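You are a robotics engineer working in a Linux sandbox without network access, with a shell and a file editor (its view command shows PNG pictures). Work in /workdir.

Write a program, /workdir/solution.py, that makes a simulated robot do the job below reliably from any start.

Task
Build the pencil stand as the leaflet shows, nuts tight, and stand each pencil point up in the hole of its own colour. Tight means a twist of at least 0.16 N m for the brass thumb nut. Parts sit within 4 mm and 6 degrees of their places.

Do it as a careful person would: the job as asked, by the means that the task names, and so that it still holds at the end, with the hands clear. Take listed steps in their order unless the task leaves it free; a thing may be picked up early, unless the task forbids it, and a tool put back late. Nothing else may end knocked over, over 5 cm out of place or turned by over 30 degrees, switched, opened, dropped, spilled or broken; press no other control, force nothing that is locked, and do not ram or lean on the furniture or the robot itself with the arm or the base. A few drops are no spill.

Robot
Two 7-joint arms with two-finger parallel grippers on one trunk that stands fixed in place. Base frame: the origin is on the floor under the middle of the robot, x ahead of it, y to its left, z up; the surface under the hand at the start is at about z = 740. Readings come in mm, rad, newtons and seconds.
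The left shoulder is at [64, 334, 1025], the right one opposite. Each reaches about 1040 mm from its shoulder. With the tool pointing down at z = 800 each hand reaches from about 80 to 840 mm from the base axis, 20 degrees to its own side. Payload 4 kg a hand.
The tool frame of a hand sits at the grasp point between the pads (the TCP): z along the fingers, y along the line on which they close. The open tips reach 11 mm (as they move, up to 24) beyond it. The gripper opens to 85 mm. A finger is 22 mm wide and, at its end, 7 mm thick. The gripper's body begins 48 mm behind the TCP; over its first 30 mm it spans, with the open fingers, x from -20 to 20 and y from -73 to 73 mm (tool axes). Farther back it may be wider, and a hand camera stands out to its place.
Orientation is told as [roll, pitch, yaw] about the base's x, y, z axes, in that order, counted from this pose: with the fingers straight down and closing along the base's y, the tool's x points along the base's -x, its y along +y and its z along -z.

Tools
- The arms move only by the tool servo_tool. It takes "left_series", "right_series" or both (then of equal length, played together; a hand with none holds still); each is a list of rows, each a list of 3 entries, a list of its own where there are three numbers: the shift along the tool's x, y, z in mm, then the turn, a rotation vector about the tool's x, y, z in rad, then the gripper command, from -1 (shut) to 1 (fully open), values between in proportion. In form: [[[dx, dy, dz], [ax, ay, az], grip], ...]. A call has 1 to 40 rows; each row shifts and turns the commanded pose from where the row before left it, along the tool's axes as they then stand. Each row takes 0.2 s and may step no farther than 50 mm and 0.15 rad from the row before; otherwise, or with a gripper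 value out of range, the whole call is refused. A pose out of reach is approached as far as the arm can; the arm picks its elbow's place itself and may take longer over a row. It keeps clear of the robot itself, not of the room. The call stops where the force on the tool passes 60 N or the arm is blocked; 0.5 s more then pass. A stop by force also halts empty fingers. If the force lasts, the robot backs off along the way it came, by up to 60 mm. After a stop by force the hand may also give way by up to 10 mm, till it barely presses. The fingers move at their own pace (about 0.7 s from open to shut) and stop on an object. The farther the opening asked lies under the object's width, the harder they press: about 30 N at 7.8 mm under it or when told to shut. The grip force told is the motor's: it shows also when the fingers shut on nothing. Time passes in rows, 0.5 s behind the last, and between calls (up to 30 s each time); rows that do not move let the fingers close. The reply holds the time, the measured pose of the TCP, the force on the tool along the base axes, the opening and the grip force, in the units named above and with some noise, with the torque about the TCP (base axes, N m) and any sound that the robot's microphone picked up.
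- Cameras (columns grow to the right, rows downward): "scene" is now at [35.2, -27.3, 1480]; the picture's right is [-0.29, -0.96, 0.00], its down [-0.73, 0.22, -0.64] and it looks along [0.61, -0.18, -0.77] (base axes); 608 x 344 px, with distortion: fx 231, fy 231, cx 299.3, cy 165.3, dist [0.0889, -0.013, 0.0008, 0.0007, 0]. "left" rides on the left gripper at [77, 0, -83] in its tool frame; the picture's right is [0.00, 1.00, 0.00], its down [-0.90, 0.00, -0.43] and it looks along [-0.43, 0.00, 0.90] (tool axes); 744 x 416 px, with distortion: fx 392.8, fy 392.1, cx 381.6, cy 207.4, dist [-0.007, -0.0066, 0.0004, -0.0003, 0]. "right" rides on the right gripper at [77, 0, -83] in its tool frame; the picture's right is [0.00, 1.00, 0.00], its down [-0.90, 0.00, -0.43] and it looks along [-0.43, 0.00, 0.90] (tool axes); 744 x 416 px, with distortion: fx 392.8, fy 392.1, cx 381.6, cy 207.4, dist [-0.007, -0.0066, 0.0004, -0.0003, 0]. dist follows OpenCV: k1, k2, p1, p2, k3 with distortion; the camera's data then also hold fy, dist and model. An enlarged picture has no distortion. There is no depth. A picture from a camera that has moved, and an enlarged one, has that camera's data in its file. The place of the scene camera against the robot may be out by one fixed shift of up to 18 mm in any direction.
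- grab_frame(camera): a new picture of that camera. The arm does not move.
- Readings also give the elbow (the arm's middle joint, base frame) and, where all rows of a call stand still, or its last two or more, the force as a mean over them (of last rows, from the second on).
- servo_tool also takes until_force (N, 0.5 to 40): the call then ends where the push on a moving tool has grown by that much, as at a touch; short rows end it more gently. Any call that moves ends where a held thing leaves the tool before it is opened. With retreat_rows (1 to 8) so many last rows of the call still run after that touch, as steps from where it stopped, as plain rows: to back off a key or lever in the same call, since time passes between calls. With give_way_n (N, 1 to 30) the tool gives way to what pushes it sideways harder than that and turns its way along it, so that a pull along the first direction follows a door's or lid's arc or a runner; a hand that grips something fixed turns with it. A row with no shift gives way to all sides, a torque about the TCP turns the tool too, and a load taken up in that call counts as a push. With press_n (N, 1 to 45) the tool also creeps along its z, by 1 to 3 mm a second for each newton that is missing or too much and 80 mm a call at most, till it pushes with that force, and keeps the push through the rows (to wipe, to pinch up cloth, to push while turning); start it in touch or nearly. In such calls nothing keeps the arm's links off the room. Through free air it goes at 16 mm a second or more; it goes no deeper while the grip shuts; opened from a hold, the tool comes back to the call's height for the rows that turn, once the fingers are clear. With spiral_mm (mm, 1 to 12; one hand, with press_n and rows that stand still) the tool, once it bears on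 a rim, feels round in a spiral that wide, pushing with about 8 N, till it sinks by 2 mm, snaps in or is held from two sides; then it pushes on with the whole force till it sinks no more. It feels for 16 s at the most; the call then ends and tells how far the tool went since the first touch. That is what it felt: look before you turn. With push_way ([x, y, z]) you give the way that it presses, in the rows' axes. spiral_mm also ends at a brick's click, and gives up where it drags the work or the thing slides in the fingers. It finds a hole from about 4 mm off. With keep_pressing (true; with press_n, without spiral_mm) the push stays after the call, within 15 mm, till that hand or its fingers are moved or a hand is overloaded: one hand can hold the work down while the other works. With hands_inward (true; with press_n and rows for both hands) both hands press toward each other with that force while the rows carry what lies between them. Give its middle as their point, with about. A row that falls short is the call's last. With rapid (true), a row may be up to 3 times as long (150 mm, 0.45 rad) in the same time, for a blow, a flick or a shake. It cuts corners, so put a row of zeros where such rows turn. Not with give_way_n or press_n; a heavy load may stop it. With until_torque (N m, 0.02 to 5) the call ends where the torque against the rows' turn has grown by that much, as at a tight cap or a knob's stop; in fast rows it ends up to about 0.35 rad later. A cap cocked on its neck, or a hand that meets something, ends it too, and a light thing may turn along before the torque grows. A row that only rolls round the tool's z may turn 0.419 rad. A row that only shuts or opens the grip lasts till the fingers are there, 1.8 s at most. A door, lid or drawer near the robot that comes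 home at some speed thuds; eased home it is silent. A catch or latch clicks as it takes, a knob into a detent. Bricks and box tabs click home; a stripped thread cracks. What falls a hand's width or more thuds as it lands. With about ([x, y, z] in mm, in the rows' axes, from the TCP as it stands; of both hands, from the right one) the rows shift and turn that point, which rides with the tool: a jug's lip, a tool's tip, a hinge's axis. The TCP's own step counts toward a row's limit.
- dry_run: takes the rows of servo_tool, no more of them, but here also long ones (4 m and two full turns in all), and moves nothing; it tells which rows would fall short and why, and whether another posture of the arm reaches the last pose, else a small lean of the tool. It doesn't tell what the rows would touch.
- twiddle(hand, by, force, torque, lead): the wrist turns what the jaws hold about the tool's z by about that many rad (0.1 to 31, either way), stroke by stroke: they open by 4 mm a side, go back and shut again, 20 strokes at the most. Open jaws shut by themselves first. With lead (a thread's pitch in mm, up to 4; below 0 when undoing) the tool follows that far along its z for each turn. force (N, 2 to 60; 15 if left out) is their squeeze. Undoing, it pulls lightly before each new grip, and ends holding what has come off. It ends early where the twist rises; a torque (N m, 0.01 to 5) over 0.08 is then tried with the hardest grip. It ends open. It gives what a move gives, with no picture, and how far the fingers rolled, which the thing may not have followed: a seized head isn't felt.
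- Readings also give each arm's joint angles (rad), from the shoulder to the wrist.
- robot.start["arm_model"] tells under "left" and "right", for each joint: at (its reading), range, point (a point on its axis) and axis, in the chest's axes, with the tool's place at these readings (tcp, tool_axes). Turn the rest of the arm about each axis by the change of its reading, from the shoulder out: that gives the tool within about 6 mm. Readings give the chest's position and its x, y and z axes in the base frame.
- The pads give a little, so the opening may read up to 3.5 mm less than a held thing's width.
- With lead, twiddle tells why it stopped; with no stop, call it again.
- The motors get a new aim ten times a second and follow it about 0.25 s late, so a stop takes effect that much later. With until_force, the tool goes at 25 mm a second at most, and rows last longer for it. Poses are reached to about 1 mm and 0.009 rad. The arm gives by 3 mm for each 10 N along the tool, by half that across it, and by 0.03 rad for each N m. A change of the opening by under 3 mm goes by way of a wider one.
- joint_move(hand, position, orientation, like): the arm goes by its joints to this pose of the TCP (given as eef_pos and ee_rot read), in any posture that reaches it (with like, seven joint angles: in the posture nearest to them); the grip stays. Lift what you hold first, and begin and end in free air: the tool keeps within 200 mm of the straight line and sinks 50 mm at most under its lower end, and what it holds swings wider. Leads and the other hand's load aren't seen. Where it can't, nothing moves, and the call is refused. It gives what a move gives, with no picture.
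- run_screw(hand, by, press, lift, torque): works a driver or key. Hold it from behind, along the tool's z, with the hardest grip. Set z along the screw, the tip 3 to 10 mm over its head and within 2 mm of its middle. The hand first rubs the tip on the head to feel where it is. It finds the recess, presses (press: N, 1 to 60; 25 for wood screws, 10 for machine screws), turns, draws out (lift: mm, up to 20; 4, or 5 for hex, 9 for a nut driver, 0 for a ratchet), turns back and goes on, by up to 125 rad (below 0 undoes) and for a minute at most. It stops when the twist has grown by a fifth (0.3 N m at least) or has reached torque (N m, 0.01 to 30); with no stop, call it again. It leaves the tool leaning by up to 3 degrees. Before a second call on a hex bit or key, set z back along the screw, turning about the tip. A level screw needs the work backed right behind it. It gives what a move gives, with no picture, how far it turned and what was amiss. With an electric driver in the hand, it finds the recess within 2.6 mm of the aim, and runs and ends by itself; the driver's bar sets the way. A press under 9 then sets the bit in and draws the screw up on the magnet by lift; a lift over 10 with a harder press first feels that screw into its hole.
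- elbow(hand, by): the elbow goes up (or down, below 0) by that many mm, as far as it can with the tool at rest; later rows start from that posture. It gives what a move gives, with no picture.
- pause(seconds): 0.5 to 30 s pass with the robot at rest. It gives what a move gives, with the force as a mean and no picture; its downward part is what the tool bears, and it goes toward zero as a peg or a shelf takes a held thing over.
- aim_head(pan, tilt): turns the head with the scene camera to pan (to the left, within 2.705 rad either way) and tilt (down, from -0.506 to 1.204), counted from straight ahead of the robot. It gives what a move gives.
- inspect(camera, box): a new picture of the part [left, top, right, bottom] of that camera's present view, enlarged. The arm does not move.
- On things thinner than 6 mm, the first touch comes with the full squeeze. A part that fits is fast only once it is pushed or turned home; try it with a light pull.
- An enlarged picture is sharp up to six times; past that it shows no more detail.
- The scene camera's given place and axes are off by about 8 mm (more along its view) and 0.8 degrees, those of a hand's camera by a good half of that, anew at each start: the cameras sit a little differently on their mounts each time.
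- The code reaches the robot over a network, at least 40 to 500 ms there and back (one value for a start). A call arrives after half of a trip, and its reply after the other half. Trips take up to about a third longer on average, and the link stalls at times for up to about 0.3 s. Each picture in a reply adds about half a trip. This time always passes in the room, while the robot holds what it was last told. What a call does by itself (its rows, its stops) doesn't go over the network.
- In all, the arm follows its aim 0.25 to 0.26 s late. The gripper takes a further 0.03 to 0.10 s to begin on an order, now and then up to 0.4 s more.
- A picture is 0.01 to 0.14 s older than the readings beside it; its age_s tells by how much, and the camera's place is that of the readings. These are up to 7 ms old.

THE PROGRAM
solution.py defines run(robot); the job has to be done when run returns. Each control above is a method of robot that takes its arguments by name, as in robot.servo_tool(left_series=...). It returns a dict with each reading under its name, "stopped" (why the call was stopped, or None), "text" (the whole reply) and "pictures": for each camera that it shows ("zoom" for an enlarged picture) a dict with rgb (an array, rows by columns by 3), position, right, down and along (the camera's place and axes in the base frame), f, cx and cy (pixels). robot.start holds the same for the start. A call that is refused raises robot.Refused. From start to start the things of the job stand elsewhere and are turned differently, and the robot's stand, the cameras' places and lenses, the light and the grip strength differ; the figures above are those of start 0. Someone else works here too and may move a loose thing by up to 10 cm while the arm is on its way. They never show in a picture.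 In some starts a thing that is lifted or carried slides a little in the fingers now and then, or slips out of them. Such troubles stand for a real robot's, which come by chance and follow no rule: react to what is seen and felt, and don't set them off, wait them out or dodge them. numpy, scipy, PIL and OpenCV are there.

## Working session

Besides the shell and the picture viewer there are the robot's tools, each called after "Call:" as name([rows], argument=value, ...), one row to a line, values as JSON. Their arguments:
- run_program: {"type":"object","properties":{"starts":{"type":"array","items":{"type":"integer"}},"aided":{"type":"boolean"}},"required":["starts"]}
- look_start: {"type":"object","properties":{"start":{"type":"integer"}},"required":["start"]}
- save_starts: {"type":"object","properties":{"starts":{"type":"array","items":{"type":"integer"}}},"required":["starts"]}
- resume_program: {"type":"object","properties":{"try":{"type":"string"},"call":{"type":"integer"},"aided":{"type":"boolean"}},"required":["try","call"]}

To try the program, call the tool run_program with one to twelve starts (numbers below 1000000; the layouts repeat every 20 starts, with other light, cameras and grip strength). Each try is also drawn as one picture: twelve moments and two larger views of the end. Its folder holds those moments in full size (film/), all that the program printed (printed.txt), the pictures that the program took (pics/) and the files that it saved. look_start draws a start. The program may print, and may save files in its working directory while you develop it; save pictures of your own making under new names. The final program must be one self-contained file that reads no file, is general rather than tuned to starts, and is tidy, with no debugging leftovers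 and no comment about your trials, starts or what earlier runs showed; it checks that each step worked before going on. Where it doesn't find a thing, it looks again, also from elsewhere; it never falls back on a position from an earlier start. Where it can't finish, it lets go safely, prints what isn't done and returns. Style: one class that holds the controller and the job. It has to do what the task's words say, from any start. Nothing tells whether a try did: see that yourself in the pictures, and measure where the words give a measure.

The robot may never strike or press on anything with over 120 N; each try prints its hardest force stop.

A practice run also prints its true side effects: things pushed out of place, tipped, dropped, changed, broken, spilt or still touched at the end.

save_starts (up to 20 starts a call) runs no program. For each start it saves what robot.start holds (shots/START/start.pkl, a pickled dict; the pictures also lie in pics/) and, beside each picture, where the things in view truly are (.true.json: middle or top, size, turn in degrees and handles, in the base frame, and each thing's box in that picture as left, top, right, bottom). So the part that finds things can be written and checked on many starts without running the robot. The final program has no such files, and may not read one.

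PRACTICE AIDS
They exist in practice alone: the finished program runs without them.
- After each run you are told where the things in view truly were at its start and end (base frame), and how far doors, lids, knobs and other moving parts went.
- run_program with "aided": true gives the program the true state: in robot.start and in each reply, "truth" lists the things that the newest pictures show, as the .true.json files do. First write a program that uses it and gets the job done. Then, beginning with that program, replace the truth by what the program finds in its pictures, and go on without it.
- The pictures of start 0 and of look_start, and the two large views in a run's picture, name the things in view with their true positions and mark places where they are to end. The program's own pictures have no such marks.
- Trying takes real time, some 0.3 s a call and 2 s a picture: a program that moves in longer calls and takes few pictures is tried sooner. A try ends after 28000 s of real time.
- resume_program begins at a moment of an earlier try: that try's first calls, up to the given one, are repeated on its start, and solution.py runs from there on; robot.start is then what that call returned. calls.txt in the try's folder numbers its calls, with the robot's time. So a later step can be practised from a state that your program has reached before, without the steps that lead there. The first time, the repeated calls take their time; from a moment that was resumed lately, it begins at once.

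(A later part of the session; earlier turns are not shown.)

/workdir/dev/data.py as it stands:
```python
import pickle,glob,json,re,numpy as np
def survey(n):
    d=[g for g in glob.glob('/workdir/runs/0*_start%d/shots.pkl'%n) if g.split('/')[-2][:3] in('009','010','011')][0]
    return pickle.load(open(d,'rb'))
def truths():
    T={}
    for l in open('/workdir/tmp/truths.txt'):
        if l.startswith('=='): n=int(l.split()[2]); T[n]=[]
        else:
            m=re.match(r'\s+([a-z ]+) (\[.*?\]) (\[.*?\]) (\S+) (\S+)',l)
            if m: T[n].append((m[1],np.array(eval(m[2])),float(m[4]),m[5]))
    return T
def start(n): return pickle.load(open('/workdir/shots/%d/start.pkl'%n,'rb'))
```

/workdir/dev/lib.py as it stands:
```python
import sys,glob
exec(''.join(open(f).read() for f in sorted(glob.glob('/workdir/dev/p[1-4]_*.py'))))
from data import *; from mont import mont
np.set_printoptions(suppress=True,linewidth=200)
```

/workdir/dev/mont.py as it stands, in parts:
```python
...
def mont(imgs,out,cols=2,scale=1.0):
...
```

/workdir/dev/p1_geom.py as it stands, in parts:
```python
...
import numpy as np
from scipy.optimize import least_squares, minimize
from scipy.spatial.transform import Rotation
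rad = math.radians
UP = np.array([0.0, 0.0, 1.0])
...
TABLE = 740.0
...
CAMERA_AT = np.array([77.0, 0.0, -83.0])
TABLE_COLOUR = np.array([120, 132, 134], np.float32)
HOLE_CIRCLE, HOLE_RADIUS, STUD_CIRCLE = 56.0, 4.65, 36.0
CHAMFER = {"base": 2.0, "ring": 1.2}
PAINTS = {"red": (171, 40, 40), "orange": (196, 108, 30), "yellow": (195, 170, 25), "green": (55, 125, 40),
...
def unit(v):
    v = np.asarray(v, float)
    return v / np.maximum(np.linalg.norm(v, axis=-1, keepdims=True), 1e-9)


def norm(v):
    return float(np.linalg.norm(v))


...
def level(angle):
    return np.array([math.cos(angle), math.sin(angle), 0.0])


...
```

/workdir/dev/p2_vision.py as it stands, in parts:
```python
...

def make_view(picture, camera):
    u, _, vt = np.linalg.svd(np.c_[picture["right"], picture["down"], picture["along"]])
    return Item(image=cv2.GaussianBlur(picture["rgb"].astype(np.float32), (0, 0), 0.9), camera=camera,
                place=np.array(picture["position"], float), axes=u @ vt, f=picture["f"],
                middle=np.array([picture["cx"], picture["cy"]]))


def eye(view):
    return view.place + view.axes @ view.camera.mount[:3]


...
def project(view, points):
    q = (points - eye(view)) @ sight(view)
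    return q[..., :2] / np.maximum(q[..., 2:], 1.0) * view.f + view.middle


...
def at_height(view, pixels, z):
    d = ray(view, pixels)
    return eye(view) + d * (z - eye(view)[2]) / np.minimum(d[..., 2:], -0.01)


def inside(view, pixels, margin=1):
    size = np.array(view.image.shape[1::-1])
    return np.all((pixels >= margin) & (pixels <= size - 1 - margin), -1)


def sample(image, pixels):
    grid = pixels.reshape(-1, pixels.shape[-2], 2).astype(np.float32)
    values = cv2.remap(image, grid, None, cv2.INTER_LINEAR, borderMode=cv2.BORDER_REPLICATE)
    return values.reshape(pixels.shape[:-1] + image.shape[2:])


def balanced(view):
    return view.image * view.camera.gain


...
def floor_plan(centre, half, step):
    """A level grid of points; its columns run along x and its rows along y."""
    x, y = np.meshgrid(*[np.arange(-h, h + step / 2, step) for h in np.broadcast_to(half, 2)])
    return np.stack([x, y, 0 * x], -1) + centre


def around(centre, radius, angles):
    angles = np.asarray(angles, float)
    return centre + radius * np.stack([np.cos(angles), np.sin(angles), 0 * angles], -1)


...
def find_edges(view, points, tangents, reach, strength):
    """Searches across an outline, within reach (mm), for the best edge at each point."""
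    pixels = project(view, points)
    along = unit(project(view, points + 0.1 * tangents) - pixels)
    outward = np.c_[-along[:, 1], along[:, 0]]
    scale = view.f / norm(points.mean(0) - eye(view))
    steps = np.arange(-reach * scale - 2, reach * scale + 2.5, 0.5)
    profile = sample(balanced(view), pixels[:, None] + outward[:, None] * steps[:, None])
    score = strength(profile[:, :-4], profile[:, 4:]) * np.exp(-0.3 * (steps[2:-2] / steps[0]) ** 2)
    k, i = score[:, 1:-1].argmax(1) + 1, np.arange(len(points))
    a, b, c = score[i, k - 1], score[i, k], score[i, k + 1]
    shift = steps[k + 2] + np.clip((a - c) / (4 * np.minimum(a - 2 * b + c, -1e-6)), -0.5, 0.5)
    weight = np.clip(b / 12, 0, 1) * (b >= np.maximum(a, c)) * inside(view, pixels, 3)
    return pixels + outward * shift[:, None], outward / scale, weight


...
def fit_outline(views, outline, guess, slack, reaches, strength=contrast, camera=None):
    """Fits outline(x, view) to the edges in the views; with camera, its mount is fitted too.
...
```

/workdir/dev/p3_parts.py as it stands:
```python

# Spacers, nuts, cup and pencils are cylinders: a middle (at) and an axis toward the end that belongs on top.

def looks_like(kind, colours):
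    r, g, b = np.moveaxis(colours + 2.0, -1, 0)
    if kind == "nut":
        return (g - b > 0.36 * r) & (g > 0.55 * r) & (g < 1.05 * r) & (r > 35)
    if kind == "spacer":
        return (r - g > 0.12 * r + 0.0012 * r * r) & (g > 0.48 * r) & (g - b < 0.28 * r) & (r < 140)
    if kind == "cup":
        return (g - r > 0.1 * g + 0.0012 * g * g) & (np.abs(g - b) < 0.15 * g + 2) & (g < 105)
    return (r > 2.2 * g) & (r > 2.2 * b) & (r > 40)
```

View /workdir/tmp/m.png

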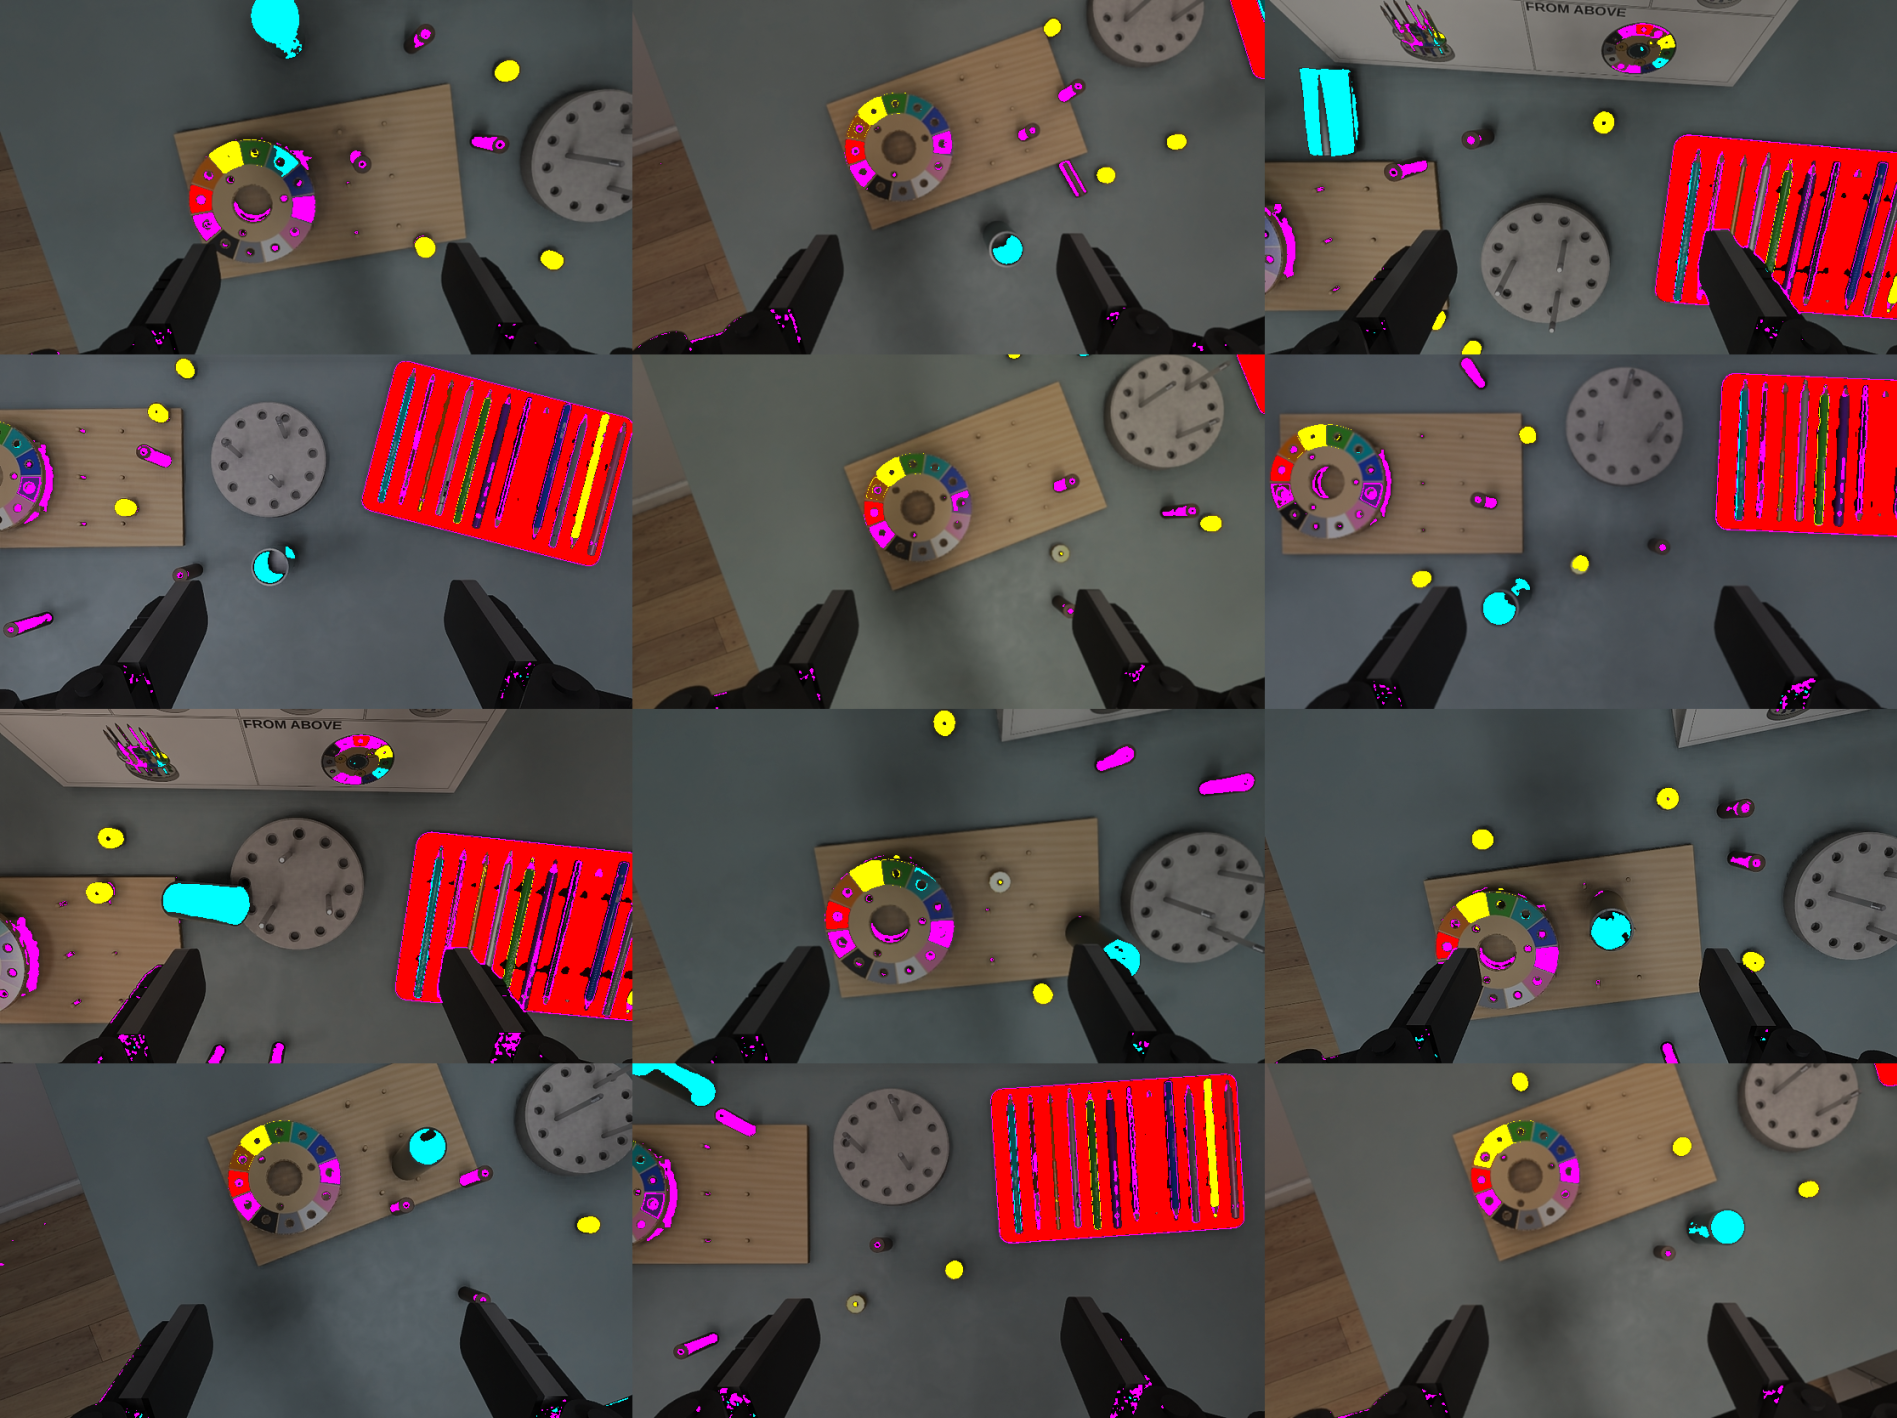

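```bash
cd /workdir; cat >> dev/p3_parts.py <<'E'


def across(axis):
    u = unit(np.cross(axis, [0.3, 0.5, 0.1]))
    return u, np.cross(axis, u)


def silhouette(at, axis, radius, length, origin):
    """Points and tangents of a cylinder's outline as seen from origin."""
    away = origin - at
    height = away @ axis
    u = unit(away - height * axis)
    v = np.cross(axis, u)
    limb = math.acos(min(radius / max(away @ u, 1e-3), 0.99))
    steps = np.linspace(-0.95, 0.95, 24)[:, None]
    points, tangents = [], []
    for end in (-1, 1):
        angles = math.pi + steps * (math.pi - limb) if end * height > length / 2 else steps * limb
        points += [at + end * axis * length / 2 + radius * (np.cos(angles) * u + np.sin(angles) * v),
                   at + radius * (math.cos(limb) * u + end * math.sin(limb) * v) + steps * axis * length / 2]
        tangents += [np.cos(angles) * v - np.sin(angles) * u, np.tile(axis, (len(steps), 1))]
    points, tangents = np.vstack(points), np.vstack(tangents)
    return points, tangents * np.sign((np.cross(points - at, tangents) * (origin - points)).sum(1, keepdims=True))
E
python3 - <<'E'
import sys; sys.path.insert(0,'dev')
from lib import *
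C=pickle.load(open('tmp/calib.pkl','rb')); out=[]
for n in (1,12):
  S=survey(n); v=make_view(S[3],C[n][0]['right'])
  im=balanced(v); m=(im[...,0]>0.97*im[...,1])&(im.min(2)>120); m[150:]=0
  cols=np.arange(250,520); rows=[np.max(np.nonzero(m[:,c])[0]) for c in cols]
  P=at_height(v,np.c_[cols,rows],740); a,b=np.polyfit(P[:,1],P[:,0],1); print(a,b)
  e=unit([a,1,0]); nrm=np.cross(e,UP)
  for lean in (10,15,20):
    up=UP*math.cos(rad(lean))+nrm*math.sin(rad(lean))
    s,t=np.meshgrid(np.arange(100,-450,-1.),np.arange(250,-20,-1.))
    out.append(np.clip(sample(v.image,project(v,np.r_[b,0,740]+s[...,None]*e+t[...,None]*up)),0,255).astype(np.uint8))
mont(out,'tmp/m.png',3,1)
# nut size
for n in range(20):
  S=survey(n); V=[make_view(s,C[n][0][s['cam']]) for s in S]
  for v in V[4:7]+V[9:]:
    k,lab,st,cen=cv2.connectedComponentsWithStats(looks_like('nut',balanced(v)).astype(np.uint8))
    for i in range(1,k):
      x,y,w,h,a=st[i]
      if a<900 or x<3 or y<3 or x+w>741 or y+h>413: continue
      P=at_height(v,cen[i],748)
      if norm((P-C[n][2][:3])[:2])<110 or P[1]<-330 or (P[1]>-80 and 520<P[0]<720): continue
      g=np.r_[P[:2],11.5,13]
      x,q=fit_outline([v],lambda x,v:silhouette(np.r_[x[:2],740+x[3]/2],UP,x[2],x[3],eye(v)),g,[10,10,3,5],(3,2,1,.6))
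      print(n,x.round(2),round(q,2))
E
```

```text
0.04154155744720867 770.123693286014
-0.03362567138509617 746.1696404080176
0 [ 720.54 -127.51   11.61   13.86] 0.84
0 [ 486.75 -172.01   12.17    5.2 ] 0.17
0 [ 491.37 -162.12   11.36   11.  ] 0.77
0 [ 720.38 -126.19   11.65   13.33] 0.88
0 [ 719.56 -129.02   11.61   12.97] 0.99
1 [670.98 -85.19  12.48   9.48] 0.82
2 [ 465.77 -279.3    11.79   13.74] 0.69
4 [441.69 -99.48  11.39  14.18] 0.81
5 [737.47 -79.92  11.38  14.06] 0.84
6 [ 493.94 -184.72   11.24   16.53] 0.74
6 [ 491.33 -182.64   11.42   10.97] 0.83
6 [761.   125.01  11.59  13.59] 0.86
6 [761.85 124.88  11.6   13.07] 0.93
10 [567.63 -80.13  12.44   6.82] 0.99
12 [ 690.12 -202.67   11.78   13.1 ] 0.97
12 [ 689.6  -200.52   11.59   13.62] 0.81
12 [ 688.42 -199.36   11.66   12.93] 1.0
13 [ 646.2  -180.42   12.97    4.93] 0.82
13 [464.85 -44.68  11.31  15.39] 0.79
16 [ 743.24 -165.99   11.69   13.06] 0.99
16 [ 743.47 -164.32   11.64   13.37] 0.8
16 [760.49  77.05  11.85  13.4 ] 0.9
16 [ 743.69 -161.83   11.89   12.63] 1.0
18 [509.22 -93.81  11.13  11.55] 0.73
19 [ 687.19 -278.98   11.86   12.75] 0.86
19 [ 684.86 -191.26   11.8    13.13] 0.94
19 [ 431.02 -210.25   11.11   16.99] 0.79
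19 [ 428.27 -208.33   11.29   12.3 ] 0.81
19 [ 684.46 -189.7    11.71   13.43] 0.81
19 [ 692.44 -274.54   12.41    0.24] 0.92
19 [ 685.79 -189.45   12.07   12.6 ] 0.99
```

View /workdir/tmp/m.png

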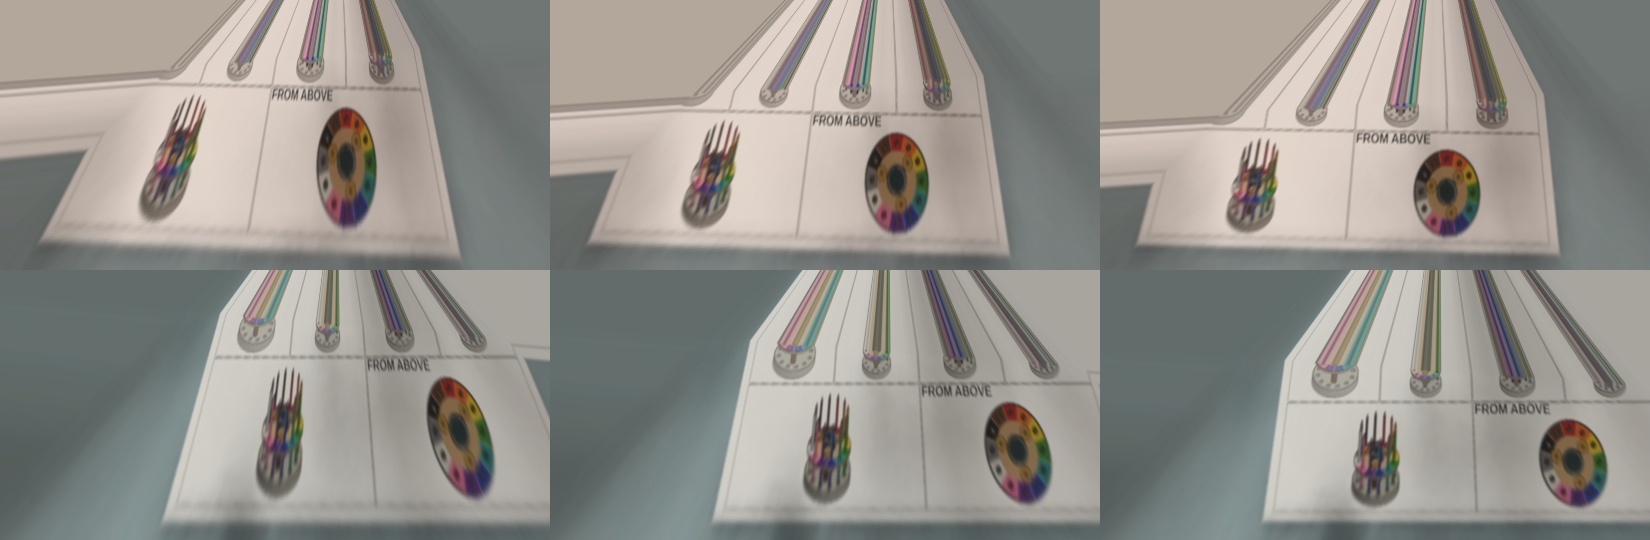

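```bash
cd /workdir; ls runs/011_start12 runs/011_start12/pics | head -70; cat runs/011_start12/pics/*zoom.json | head -c 700; echo; head -c 1500 runs/011_start12/calls.txt; python3 - <<'E'
import sys; sys.path.insert(0,'dev')
from lib import *
s=start(0); print(s['arm_model']['right']['range'], s['arm_model']['right']['at']); print(list(s.keys()))
print(survey(0)[3]['read'])
E
```

```text
runs/011_start12:
calls.txt
film
film.png
pics
printed.txt
shots.pkl
solution.py

runs/011_start12/pics:
000_left.json
000_left.png
000_right.json
000_right.png
000_scene.json
000_scene.png
004_zoom.json
004_zoom.png
005_zoom.json
005_zoom.png
007_zoom.json
007_zoom.png
008_zoom.json
008_zoom.png
009_scene.json
009_scene.png
013_zoom.json
013_zoom.png
015_zoom.json
015_zoom.png
018_zoom.json
018_zoom.png
020_zoom.json
020_zoom.png
023_zoom.json
023_zoom.png
027_zoom.json
027_zoom.png
029_zoom.json
029_zoom.png
032_zoom.json
032_zoom.png
034_zoom.json
034_zoom.png
{"position": [532.4, 107.2, 1176.5], "right": [-0.345, -0.9386, -0.0005], "down": [-0.9385, 0.3449, 0.0124], "along": [-0.0114, 0.0048, -0.9999], "f": 385.4, "cx": 381.5, "cy": 208.0, "age_s": 0.092}{"position": [534.4, -260.1, 1179.0], "right": [-0.0022, -1.0, -0.0027], "down": [-1.0, 0.0022, 0.0102], "along": [-0.0102, 0.0027, -1.0], "f": 385.4, "cx": 381.5, "cy": 208.0, "age_s": 0.108}{"position": [701.6, 70.3, 1110.2], "right": [-0.1716, -0.9851, 0.0053], "down": [-0.9688, 0.1697, 0.1808], "along": [-0.179, 0.0259, -0.9835], "f": 385.4, "cx": 381.5, "cy": 208.0, "age_s": 0.121}{"position": [731.4, -237.9, 1111.8], "right": [-0.0003, -1.0, -0.0002], "down": [-0.9831, 0.0003, 0.183], "alon
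1 4.1 s servo_tool
2 6.4 s servo_tool
3 6.5 s inspect
4 6.8 s inspect
5 9.2 s servo_tool
6 9.3 s inspect
7 9.5 s inspect
8 10.0 s grab_frame
9 12.1 s servo_tool
10 15.3 s servo_tool
11 15.4 s inspect
12 19.0 s servo_tool
13 19.2 s inspect
14 22.2 s servo_tool
15 22.4 s inspect
16 25.4 s servo_tool
17 25.5 s inspect
18 28.1 s servo_tool
19 28.2 s inspect
20 30.7 s servo_tool
21 34.1 s servo_tool
22 34.3 s inspect
23 38.0 s servo_tool
24 38.1 s inspect
25 41.3 s servo_tool
26 41.5 s inspect
27 45.2 s servo_tool
28 45.3 s inspect
[[-3.05433, 3.05433], [-2.19911, 2.19911], [-3.05433, 3.05433], [0.03491, 2.53073], [-3.05433, 3.05433], [-2.04204, 2.04204], [-3.05433, 3.05433]] [0.20577, 0.4098, 0.91874, 1.36101, -0.32254, 1.52489, -2.4555]
['stopped', 'text', 'time', 'left_eef_pos', 'left_ee_rot', 'left_contact_force', 'left_torque', 'left_grip_width', 'left_finger_force', 'left_joint angles', 'left_elbow', 'right_eef_pos', 'right_ee_rot', 'right_contact_force', 'right_torque', 'right_grip_width', 'right_finger_force', 'right_joint angles', 'right_elbow', 'chest position', 'chest axes', 'head pan, tilt', 'pictures', 'arm_model']
{'stopped': None, 'time': 10.3, 'left_eef_pos': [652.2, 80.6, 1010.1], 'left_ee_rot': [0.002, 0.262, 2.969], 'left_contact_force': [0.6, 0.5, -0.6], 'left_torque': [0.0, 0.0, 0.0], 'left_grip_width': 85.1, 'left_finger_force': 0.0, 'left_joint angles': [0.88, 0.789, 1.028, 1.11, -0.7, 1.299, 0.175], 'left_elbow': [259.1, 105.3, 1315.8], 'right_eef_pos': [679.8, -237.0, 1011.4], 'right_ee_rot': [0.002, 0.264, -3.14], 'right_contact_force': [0.1, 0.6, 0.7], 'right_torque': [-0.01, -0.01, 0.0], 'right_grip_width': 85.3, 'right_finger_force': 0.1, 'right_joint angles': [-0.22, 0.737, -0.834, 1.143, 0.663, 1.241, -0.552], 'right_elbow': [332.1, -396.2, 1340.7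], "left joints allow a turn about the tool's z of": [3.316, -3.316], "right joints allow a turn about the tool's z of": [3.316, -3.84], 'chest position': [-0.0, -0.0, 1024.9], 'chest axes': [[1.0, 0.0, 0.0], [0.0, 1.0, 0.0], [0.0, 0.0, 1.0]], 'head pan, tilt': [-0.29, 0.874]}
```

```bash
cd /workdir
python3 - <<'E'
s=open('/workdir/dev/p1_geom.py').read()
s=s.replace('''CHAMFER =''','''BASE_TOP, STUD_TOP = 767.0, 832.0
RADIUS = {"base": 71.5, "stud": 3.0, "spacer": 9.0, "ring": 69.5, "nut": 11.7, "cup": 20.0, "pencil": 3.8}
LENGTH = {"base": 27.0, "stud": 65.0, "spacer": 50.0, "ring": 8.0, "nut": 13.0, "cup": 85.0, "pencil": 175.0}
CHAMFER =''')
open('/workdir/dev/p1_geom.py','w').write(s)
E
cat > dev/p3_parts.py <<'E'

# Every part is a cylinder: its kind, its middle (at), and an axis toward the end that belongs on top.

def part_at(kind, at, axis=UP, **more):
    return Item(kind=kind, at=np.array(at[:3], float), axis=unit(axis), **more)


def end_of(part, side):
    return part.at + side * part.axis * LENGTH[part.kind] / 2


def underside(part):
    upright = abs(part.axis[2])
    return part.at[2] - upright * LENGTH[part.kind] / 2 - math.sqrt(max(1 - upright ** 2, 0)) * RADIUS[part.kind]


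def carried(part, p, R):
    return Item(**{**vars(part), "at": p + R @ part.at, "axis": R @ part.axis})


def in_tool(part, p, R):
    return carried(part, -R.T @ p, R.T)


def across(axis):
    u = unit(np.cross(axis, [0.3, 0.5, 0.1]))
    return u, np.cross(axis, u)


def distance_to(part, points):
    along = (points - part.at) @ part.axis
    side = np.linalg.norm(points - part.at - along[..., None] * part.axis, axis=-1) - RADIUS[part.kind]
    end = np.abs(along) - LENGTH[part.kind] / 2
    return np.hypot(np.maximum(side, 0), np.maximum(end, 0)) + np.minimum(np.maximum(side, end), 0)


def surface(part):
    radius, length = RADIUS[part.kind], LENGTH[part.kind]
    u, v = across(part.axis)
    hoops = [(radius, h) for h in np.linspace(-length / 2, length / 2, 2 + int(length / 7))]
    hoops += [(r, side * length / 2) for r in np.arange(radius - 7, 0, -7) for side in (-1, 1)]
    return np.vstack([part.at + h * part.axis + around(0, r, np.linspace(0, 2 * math.pi, 7 + int(r)))[:, :2] @ [u, v]
                      for r, h in hoops])


def silhouette(part, origin):
    """Points and tangents of a part's outline as seen from origin."""
    at, axis, radius, length = part.at, part.axis, RADIUS[part.kind], LENGTH[part.kind]
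    height = (origin - at) @ axis
    u = unit(origin - at - height * axis)
    v = np.cross(axis, u)
    limb = math.acos(min(radius / max((origin - at) @ u, 1e-3), 0.99))
    steps = np.linspace(-0.95, 0.95, 24)[:, None]
    points, tangents = [], []
    for end in (-1, 1):
        angles = math.pi + steps * (math.pi - limb) if end * height > length / 2 else steps * limb
        points += [end_of(part, end) + radius * (np.cos(angles) * u + np.sin(angles) * v),
                   at + radius * (math.cos(limb) * u + end * math.sin(limb) * v) + steps * axis * length / 2]
        tangents += [np.cos(angles) * v - np.sin(angles) * u, np.tile(axis, (len(steps), 1))]
    return np.vstack(points), np.vstack(tangents)


def looks_like(kind, colours):
    r, g, b = np.moveaxis(colours + 2.0, -1, 0)
    if kind == "nut":
        return (g - b > 0.36 * r) & (g > 0.55 * r) & (g < 1.05 * r) & (r > 35)
    if kind == "spacer":
        return (r - g > 0.12 * r + 0.0012 * r * r) & (g > 0.48 * r) & (np.abs(g - b - 0.11 * r) < 0.17 * r) & (r < 140)
    if kind == "cup":
        return (g - r > 0.1 * g + 0.0012 * g * g) & (np.abs(g - b) < 0.15 * g + 2) & (g < 105)
    if kind == "board":
        return (r > 1.08 * g) & (r < 1.4 * g) & (g > 1.12 * b) & (g < 1.55 * b) & (r > 100)
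    if kind == "leaflet":
        return (r > 0.97 * g) & (r < 1.18 * b) & (g > 95)
    return (r > 2.2 * g) & (r > 2.2 * b) & (r > 40)


def tidy(mask, close, least):
    """Fills gaps narrower than close and drops what is narrower than least (in pixels)."""
    mask = mask.astype(np.uint8)
    for operation, size in ((cv2.MORPH_CLOSE, close), (cv2.MORPH_OPEN, least)):
        mask = cv2.morphologyEx(mask, operation, cv2.getStructuringElement(cv2.MORPH_ELLIPSE, (int(size) | 1,) * 2))
    return mask


def mask_of(view, kind, least=9.0):
    scale = view.f / view.distance
    return tidy(looks_like(kind, balanced(view)), 3 * scale, least * scale)


def votes_for(views, kind, points, least=9.0):
    """For each point: in how many views it has the kind's colour, and in how many it shows at all."""
    votes, shown = np.zeros((2,) + points.shape[:-1])
    for view in views:
        pixels = project(view, points)
        visible = inside(view, pixels) * sample(view.clear, pixels)
        votes += visible * sample(mask_of(view, kind, least), pixels)
        shown += visible
    return votes, shown


def blobs(mask):
    labels, _ = ndimage.label(mask)
    return [labels == k for k in 1 + np.argsort(-np.bincount(labels.ravel())[1:])[:12]]


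def fit_part(views, part, shift, tilt, reaches):
    """The part moved onto the edges in the views, and the share of its outline that lies on them."""
    u, v = across(part.axis)

    def posed(x):
        return Item(**{**vars(part), "at": x[:3], "axis": unit(part.axis + x[3] * u + x[4] * v)})

    x, share = fit_outline(views, lambda x, view: silhouette(posed(x), eye(view)), np.r_[part.at, 0, 0],
                           np.r_[np.broadcast_to(shift, 3), tilt, tilt], reaches)
    return posed(x), share


def filled(view, part):
    """The share of the part's picture that has the part's colour."""
    pixels = project(view, surface(part) * 0.8 + part.at * 0.2)[None]
    visible = inside(view, pixels) * sample(view.clear, pixels)
    return float((looks_like(part.kind, sample(balanced(view), pixels)) * visible).sum() / max(visible.sum(), 1))


def in_sight(view, part):
    pixels = project(view, surface(part))[None]
    return np.mean(inside(view, pixels) * sample(view.clear, pixels)) > 0.8


def open_end_up(views, cup):
    """The cup with its axis toward the end that looks dark inside."""
    evidence = 0.0
    for view in views:
        facing = unit(eye(view) - cup.at) @ cup.axis
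        side = math.copysign(1, facing)
        mouth = end_of(cup, side) + around(0, 10, np.arange(12))[:, :2] @ across(cup.axis)
        colours = sample(balanced(view), project(view, mouth)[None])
        evidence += facing * (np.mean(looks_like("cup", colours) & (colours[..., 1] < 45)) - 0.4)
    return part_at("cup", cup.at, cup.axis * math.copysign(1, evidence))


def find_parts(views, kind, centre, half, known=()):
    """The parts of a kind on which the views agree, best first, leaving out what lies in known parts."""
    layers = np.arange(TABLE + 3, TABLE + 130, 5.0)
    grid = floor_plan(np.r_[centre[:2], 0], half, 5.0)[None] + layers[:, None, None, None] * UP
    votes, shown = votes_for(views, kind, grid)
    solid = (votes >= 2) & (votes > 0.55 * shown)
    for part in known:
        solid[solid] = distance_to(part, grid[solid]) > 5
    found = []
    for blob in blobs(solid):
        points, weights = grid[blob], (votes[blob] / shown[blob]) ** 4
        if len(points) * 125 < 0.25 * math.pi * RADIUS[kind] ** 2 * LENGTH[kind]:
            break
        middle = np.average(points, 0, weights)
        axes = [UP, np.linalg.eigh(np.cov(points.T, aweights=weights))[1][:, 2]]
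        if kind == "nut":
            axes[1:] = [level(rad(a)) for a in range(0, 180, 45)]
        near = [v for v in views if in_sight(v, part_at(kind, middle)) and filled(v, part_at("nut", middle)) >= 0]
        if len(near) < 2:
            continue
        fits = [fit_part(near, part_at(kind, middle, axis), 10, 0.3, (RADIUS[kind] / 2, 3, 1.5, 1)) for axis in axes]
        part, share = max(fits, key=lambda fit: fit[1])
        part.axis = part.axis * math.copysign(1, part.axis[2])
        part = open_end_up(near, part) if kind == "cup" else part
        part.score = share * np.mean([filled(v, part) for v in near])
        found.append(part)
    return sorted(found, key=lambda part: -part.score)


def find_flat(views, kind, z, centre, half):
    """Points of the largest level patch of the kind's colour."""
    grid = floor_plan(np.r_[centre[:2], z], half, 4.0)
    votes, shown = votes_for(views, kind, grid, 3.0)
    patch = blobs(tidy((votes >= 1) & (votes > 0.55 * shown), 5, 7))
    if not patch:
        return np.zeros((0, 3))
    outline = cv2.boxPoints(cv2.minAreaRect(cv2.findNonZero(patch[0].astype(np.uint8))))
    return grid[cv2.fillConvexPoly(np.zeros(votes.shape, np.uint8), np.int32(np.round(outline)), 1) > 0]


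def find_leaflet(views, base):
    """Points on the leaflet, which leans back from its foot."""
    grid = floor_plan(np.array([850, -150, TABLE + 2]), (200, 500), 5.0)
    votes, shown = votes_for(views, "leaflet", grid, 6.0)
    patch = blobs(tidy((votes >= 2) & (votes > 0.7 * shown) & (distance_to(base, grid) > 25), 3, 5))
    if not patch:
        return np.zeros((0, 3))
    foot = np.array([row[mask][0] for row, mask in zip(grid, patch[0]) if mask.any()])[::2]
    return np.vstack([foot + h * np.array([0.4, 0, 1]) for h in range(0, 300, 12)])
E
sed -i 's/ and filled(v, part_at("nut", middle)) >= 0//' dev/p3_parts.py
sed -i 's/^from scipy.optimize import least_squares, minimize/from scipy import ndimage\nfrom scipy.optimize import least_squares/' dev/p1_geom.py
cat > dev/p4_plan.py <<'E'

# The shape of a hand, and room for it.

def fingertip(gap):
    return 24.2 - 57.15 + math.sqrt(57.15 ** 2 - (gap / 2 - 5.5) ** 2)


def hand_boxes(gap):
    """Middles and half sizes of boxes, in the tool's frame, that hold the hand at this opening."""
    t, h = fingertip(gap), gap / 2
    finger = [(-11, 11, h, h + 7, t - 8, t), (-11, 11, h, h + 14, t - 40, t - 7),
              (-19, 19, h + 4, h + 26, t - 50, t - 37), (-19, 19, 12, h + 40, t - 64, t - 43),
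              (-20, 20, 12, min(h + 56, 74), t - 90, t - 60)]
    boxes = finger + [(a, b, -d, -c, e, f) for a, b, c, d, e, f in finger]
    boxes += [(-20, 20, -45, 45, -80, -48), (-20, 20, -74, 74, -90, -60), (-38, 38, -45, 45, -140, -78),
              (-54, 99, -19, 19, -165, -79), (-50, 50, -50, 50, -370, -130)]
    boxes = np.reshape(boxes, (-1, 3, 2))
    return boxes.mean(2), np.diff(boxes)[..., 0] / 2


def clearance(points, p, R, gap, held=None):
    """The least distance of the points from the hand and from what it holds."""
    q = (points - p) @ R
    q = q[(np.abs(q[:, :2]).max(1) < 190) & (q[:, 2] < 200)]
    if not len(q):
        return 50.0
    middles, halves = hand_boxes(gap)
    out = np.abs(q[:, None] - middles) - halves
    least = (np.linalg.norm(np.maximum(out, 0), axis=-1) + np.minimum(out.max(-1), 0)).min()
    return min(least, distance_to(held, q).min() if held else 50.0, 50.0)


def lowest(p, R, gap):
    middles, halves = hand_boxes(gap)
    return p[2] + (middles @ R[2] - halves @ np.abs(R[2])).min()
E
python3 - <<'E'
s=open('/workdir/dev/p2_vision.py').read()
old=s[s.index('def make_view'):s.index('def eye')]
new='''def make_view(picture, camera, distance=400.0, gap=85.0):
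    u, _, vt = np.linalg.svd(np.c_[picture["right"], picture["down"], picture["along"]])
    view = Item(image=cv2.GaussianBlur(picture["rgb"].astype(np.float32), (0, 0), 0.9), camera=camera,
                place=np.array(picture["position"], float), axes=u @ vt, f=picture["f"], distance=distance,
                middle=np.array([picture["cx"], picture["cy"]]), clear=np.ones(picture["rgb"].shape[:2], np.uint8))
    tool = view.axes @ CAMERA_AXES.T
    for middle, half in list(zip(*hand_boxes(gap)))[:10]:
        corners = view.place + (middle - CAMERA_AT + (half + 1.5) * CORNERS) @ tool.T
        cv2.fillConvexPoly(view.clear, cv2.convexHull(np.int32(project(view, corners))), 0)
    return view


'''
s=s.replace(old,new)
s=s.replace('''* inside(view, pixels, 3)
''','''* inside(view, pixels, 3) * sample(view.clear, pixels)
''')
open('/workdir/dev/p2_vision.py','w').write(s)
s=open('/workdir/dev/p1_geom.py').read()
s=s.replace('''TABLE_COLOUR =''','''CAMERA_AXES = np.array([[0, -0.903, -0.43], [1, 0, 0], [0, -0.43, 0.903]])
CORNERS = np.array([[x, y, z] for x in (-1, 1) for y in (-1, 1) for z in (-1, 1)])
TABLE_COLOUR =''')
open('/workdir/dev/p1_geom.py','w').write(s)
E
cat > tmp/t2.py <<'E'
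import sys,time; sys.path.insert(0,'dev')
from lib import *
T=truths(); C=pickle.load(open('tmp/calib.pkl','rb')); out=[]
for n in (0,1,4,15):
    S=survey(n); cams,b,g=C[n]
    V=[make_view(s,cams[s['cam']]) for s in S[:4]]
    t0=time.time()
    known=[part_at('ring',g[:3]-4*UP)]
    im=[s['rgb'].copy() for s in S[:4]]
    for kind in ('spacer','nut','cup'):
        for p in find_parts(V,kind,[600,-100],(260,400),known):
            t=[t for t in T[n] if kind in t[0]]
            print(n,kind,p.at.round(1),p.axis.round(2),round(p.score,2),min([(p.at-x[1]).round(1) for x in t],key=norm) if t else '')
            for v,i in zip(V,im):
                for q in project(v,silhouette(p,eye(v))[0]): cv2.circle(i,tuple(int(round(x)) for x in q),0,(255,0,0))
    P=np.vstack([find_flat(V,'board',748,[600,0],(300,400)),find_flat(V,'tray',755,[600,-400],(300,400)),find_leaflet(V,part_at('base',b[:3]-13.5*UP))])
    for v,i in zip(V,im):
        i[v.clear==0]//=2; i[v.clear==0,1]+=60
        for q in project(v,P): cv2.circle(i,tuple(int(round(x)) for x in q),0,(0,0,255))
    print(time.time()-t0)
    out+=im[1:]
mont(out,'tmp/m.png',3,.85)
E
python3 tmp/t2.py
```

```text
0 spacer [655.2  43.5 769.5] [-0.01  0.    1.  ] 0.43 [-0.8 -1.5 -3.5]
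0 nut [ 719.9 -127.7  750.2] [-0.02  0.02  1.  ] 0.56 [ 69.9 -33.7 -14.8]
0 nut [541.3 -16.1 757.5] [-0.15  0.16  0.98] 0.5 [-114.7  -61.1  -15.5]
0 nut [684.7 187.5 756.1] [-0.83 -0.54  0.15] 0.45 [ 28.7 142.5 -16.9]
0 nut [684.7 175.5 788.1] [-0.02  0.11  0.99] 0.39 [ 28.7 130.5  15.1]
0 nut [ 493.4 -165.9  748.1] [0.05 0.03 1.  ] 0.3 [-156.6  -71.9  -16.9]
1.9013001918792725
1 spacer [550.6  -1.5 767.5] [-0.02  0.02  1.  ] 0.38 [ 1.6 -2.5 -5.5]
1 spacer [581.3 -69.3 764. ] [ 0.01 -0.03  1.  ] 0.15 [ 2.3 -0.3 -9. ]
1 nut [672.4 -83.4 747.2] [-0.09 -0.21  0.97] 0.41 [ 93.4 -14.4 -25.8]
1 nut [646.8 169.3 784.4] [0.09 0.08 0.99] 0.39 [ 97.8 168.3  11.4]
1 nut [462.3 -87.2 758. ] [ 0.07 -0.2   0.98] 0.38 [ -8.7 -46.2  10. ]
1 nut [ 473.3 -190.9  747.3] [0.   0.02 1.  ] 0.34 [   2.3 -149.9   -0.7]
1 nut [643.9 181.  731.8] [-0.72 -0.69  0.05] 0.33 [ 94.9 180.  -41.2]
1 nut [ 482.9 -125.3  846.5] [ 0.01 -0.44  0.9 ] 0.18 [ 11.9 -84.3  98.5]
1 cup [435.7  76.6 787.4] [ 0.01 -0.04  1.  ] 0.27 [ 2.7 -3.4  5.4]
2.311161756515503
4 spacer [715.  136.8 763.3] [-0.   -0.01  1.  ] 0.34 [-1.   1.8 -1.7]
4 spacer [ 704.8 -130.8  766.3] [-0.01  0.    1.  ] 0.33 [-0.2  1.2  1.3]
4 spacer [674.9 -57.9 764.3] [-0.    0.03  1.  ] 0.27 [-0.1  1.1 -8.7]
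4 nut [ 719.5 -260.   749.5] [-0.03  0.02  1.  ] 0.94 [  14.5 -128.   -15.5]
4 nut [487.  -58.8 754.2] [0.02 1.   0.08] 0.51 [-188.     0.2  -18.8]
4 nut [643.7 170.9 786.5] [0.06 0.06 1.  ] 0.46 [-72.3  35.9  21.5]
4 nut [642.4 184.3 744.7] [-0.58  0.79  0.2 ] 0.31 [-73.6  49.3 -20.3]
4 cup [731.7  20.7 764.7] [ 0.96  0.14 -0.26] 0.29 [ 1.7 -2.3  4.7]
1.709113359451294
15 nut [703.9 168.7 747.2] [-0.04 -0.2   0.98] 0.73 [252.9 185.7 -17.8]
15 nut [722.4 -10.9 749.7] [0.08 0.07 0.99] 0.51 [271.4   6.1 -15.3]
15 nut [645.8 178.9 749.3] [-0.43  0.9   0.02] 0.34 [194.8 195.9 -15.7]
15 nut [644.4 169.4 785.5] [0.08 0.14 0.99] 0.34 [193.4 186.4  20.5]
15 nut [658.2 151.1 855.6] [-0.5   0.86  0.1 ] 0.3 [207.2 168.1  90.6]
15 nut [662.9   5.  755. ] [-0.01 -0.02  1.  ] 0.29 [211.9  22.  -10. ]
15 nut [681.5 -59.4 846.1] [-1.   -0.08  0.01] 0.11 [226.5  49.6  81.1]
15 cup [ 656.1 -117.2  776. ] [ 0.01 -0.9   0.44] 0.49 [ 1.1 -0.2  0. ]
2.311370849609375
```

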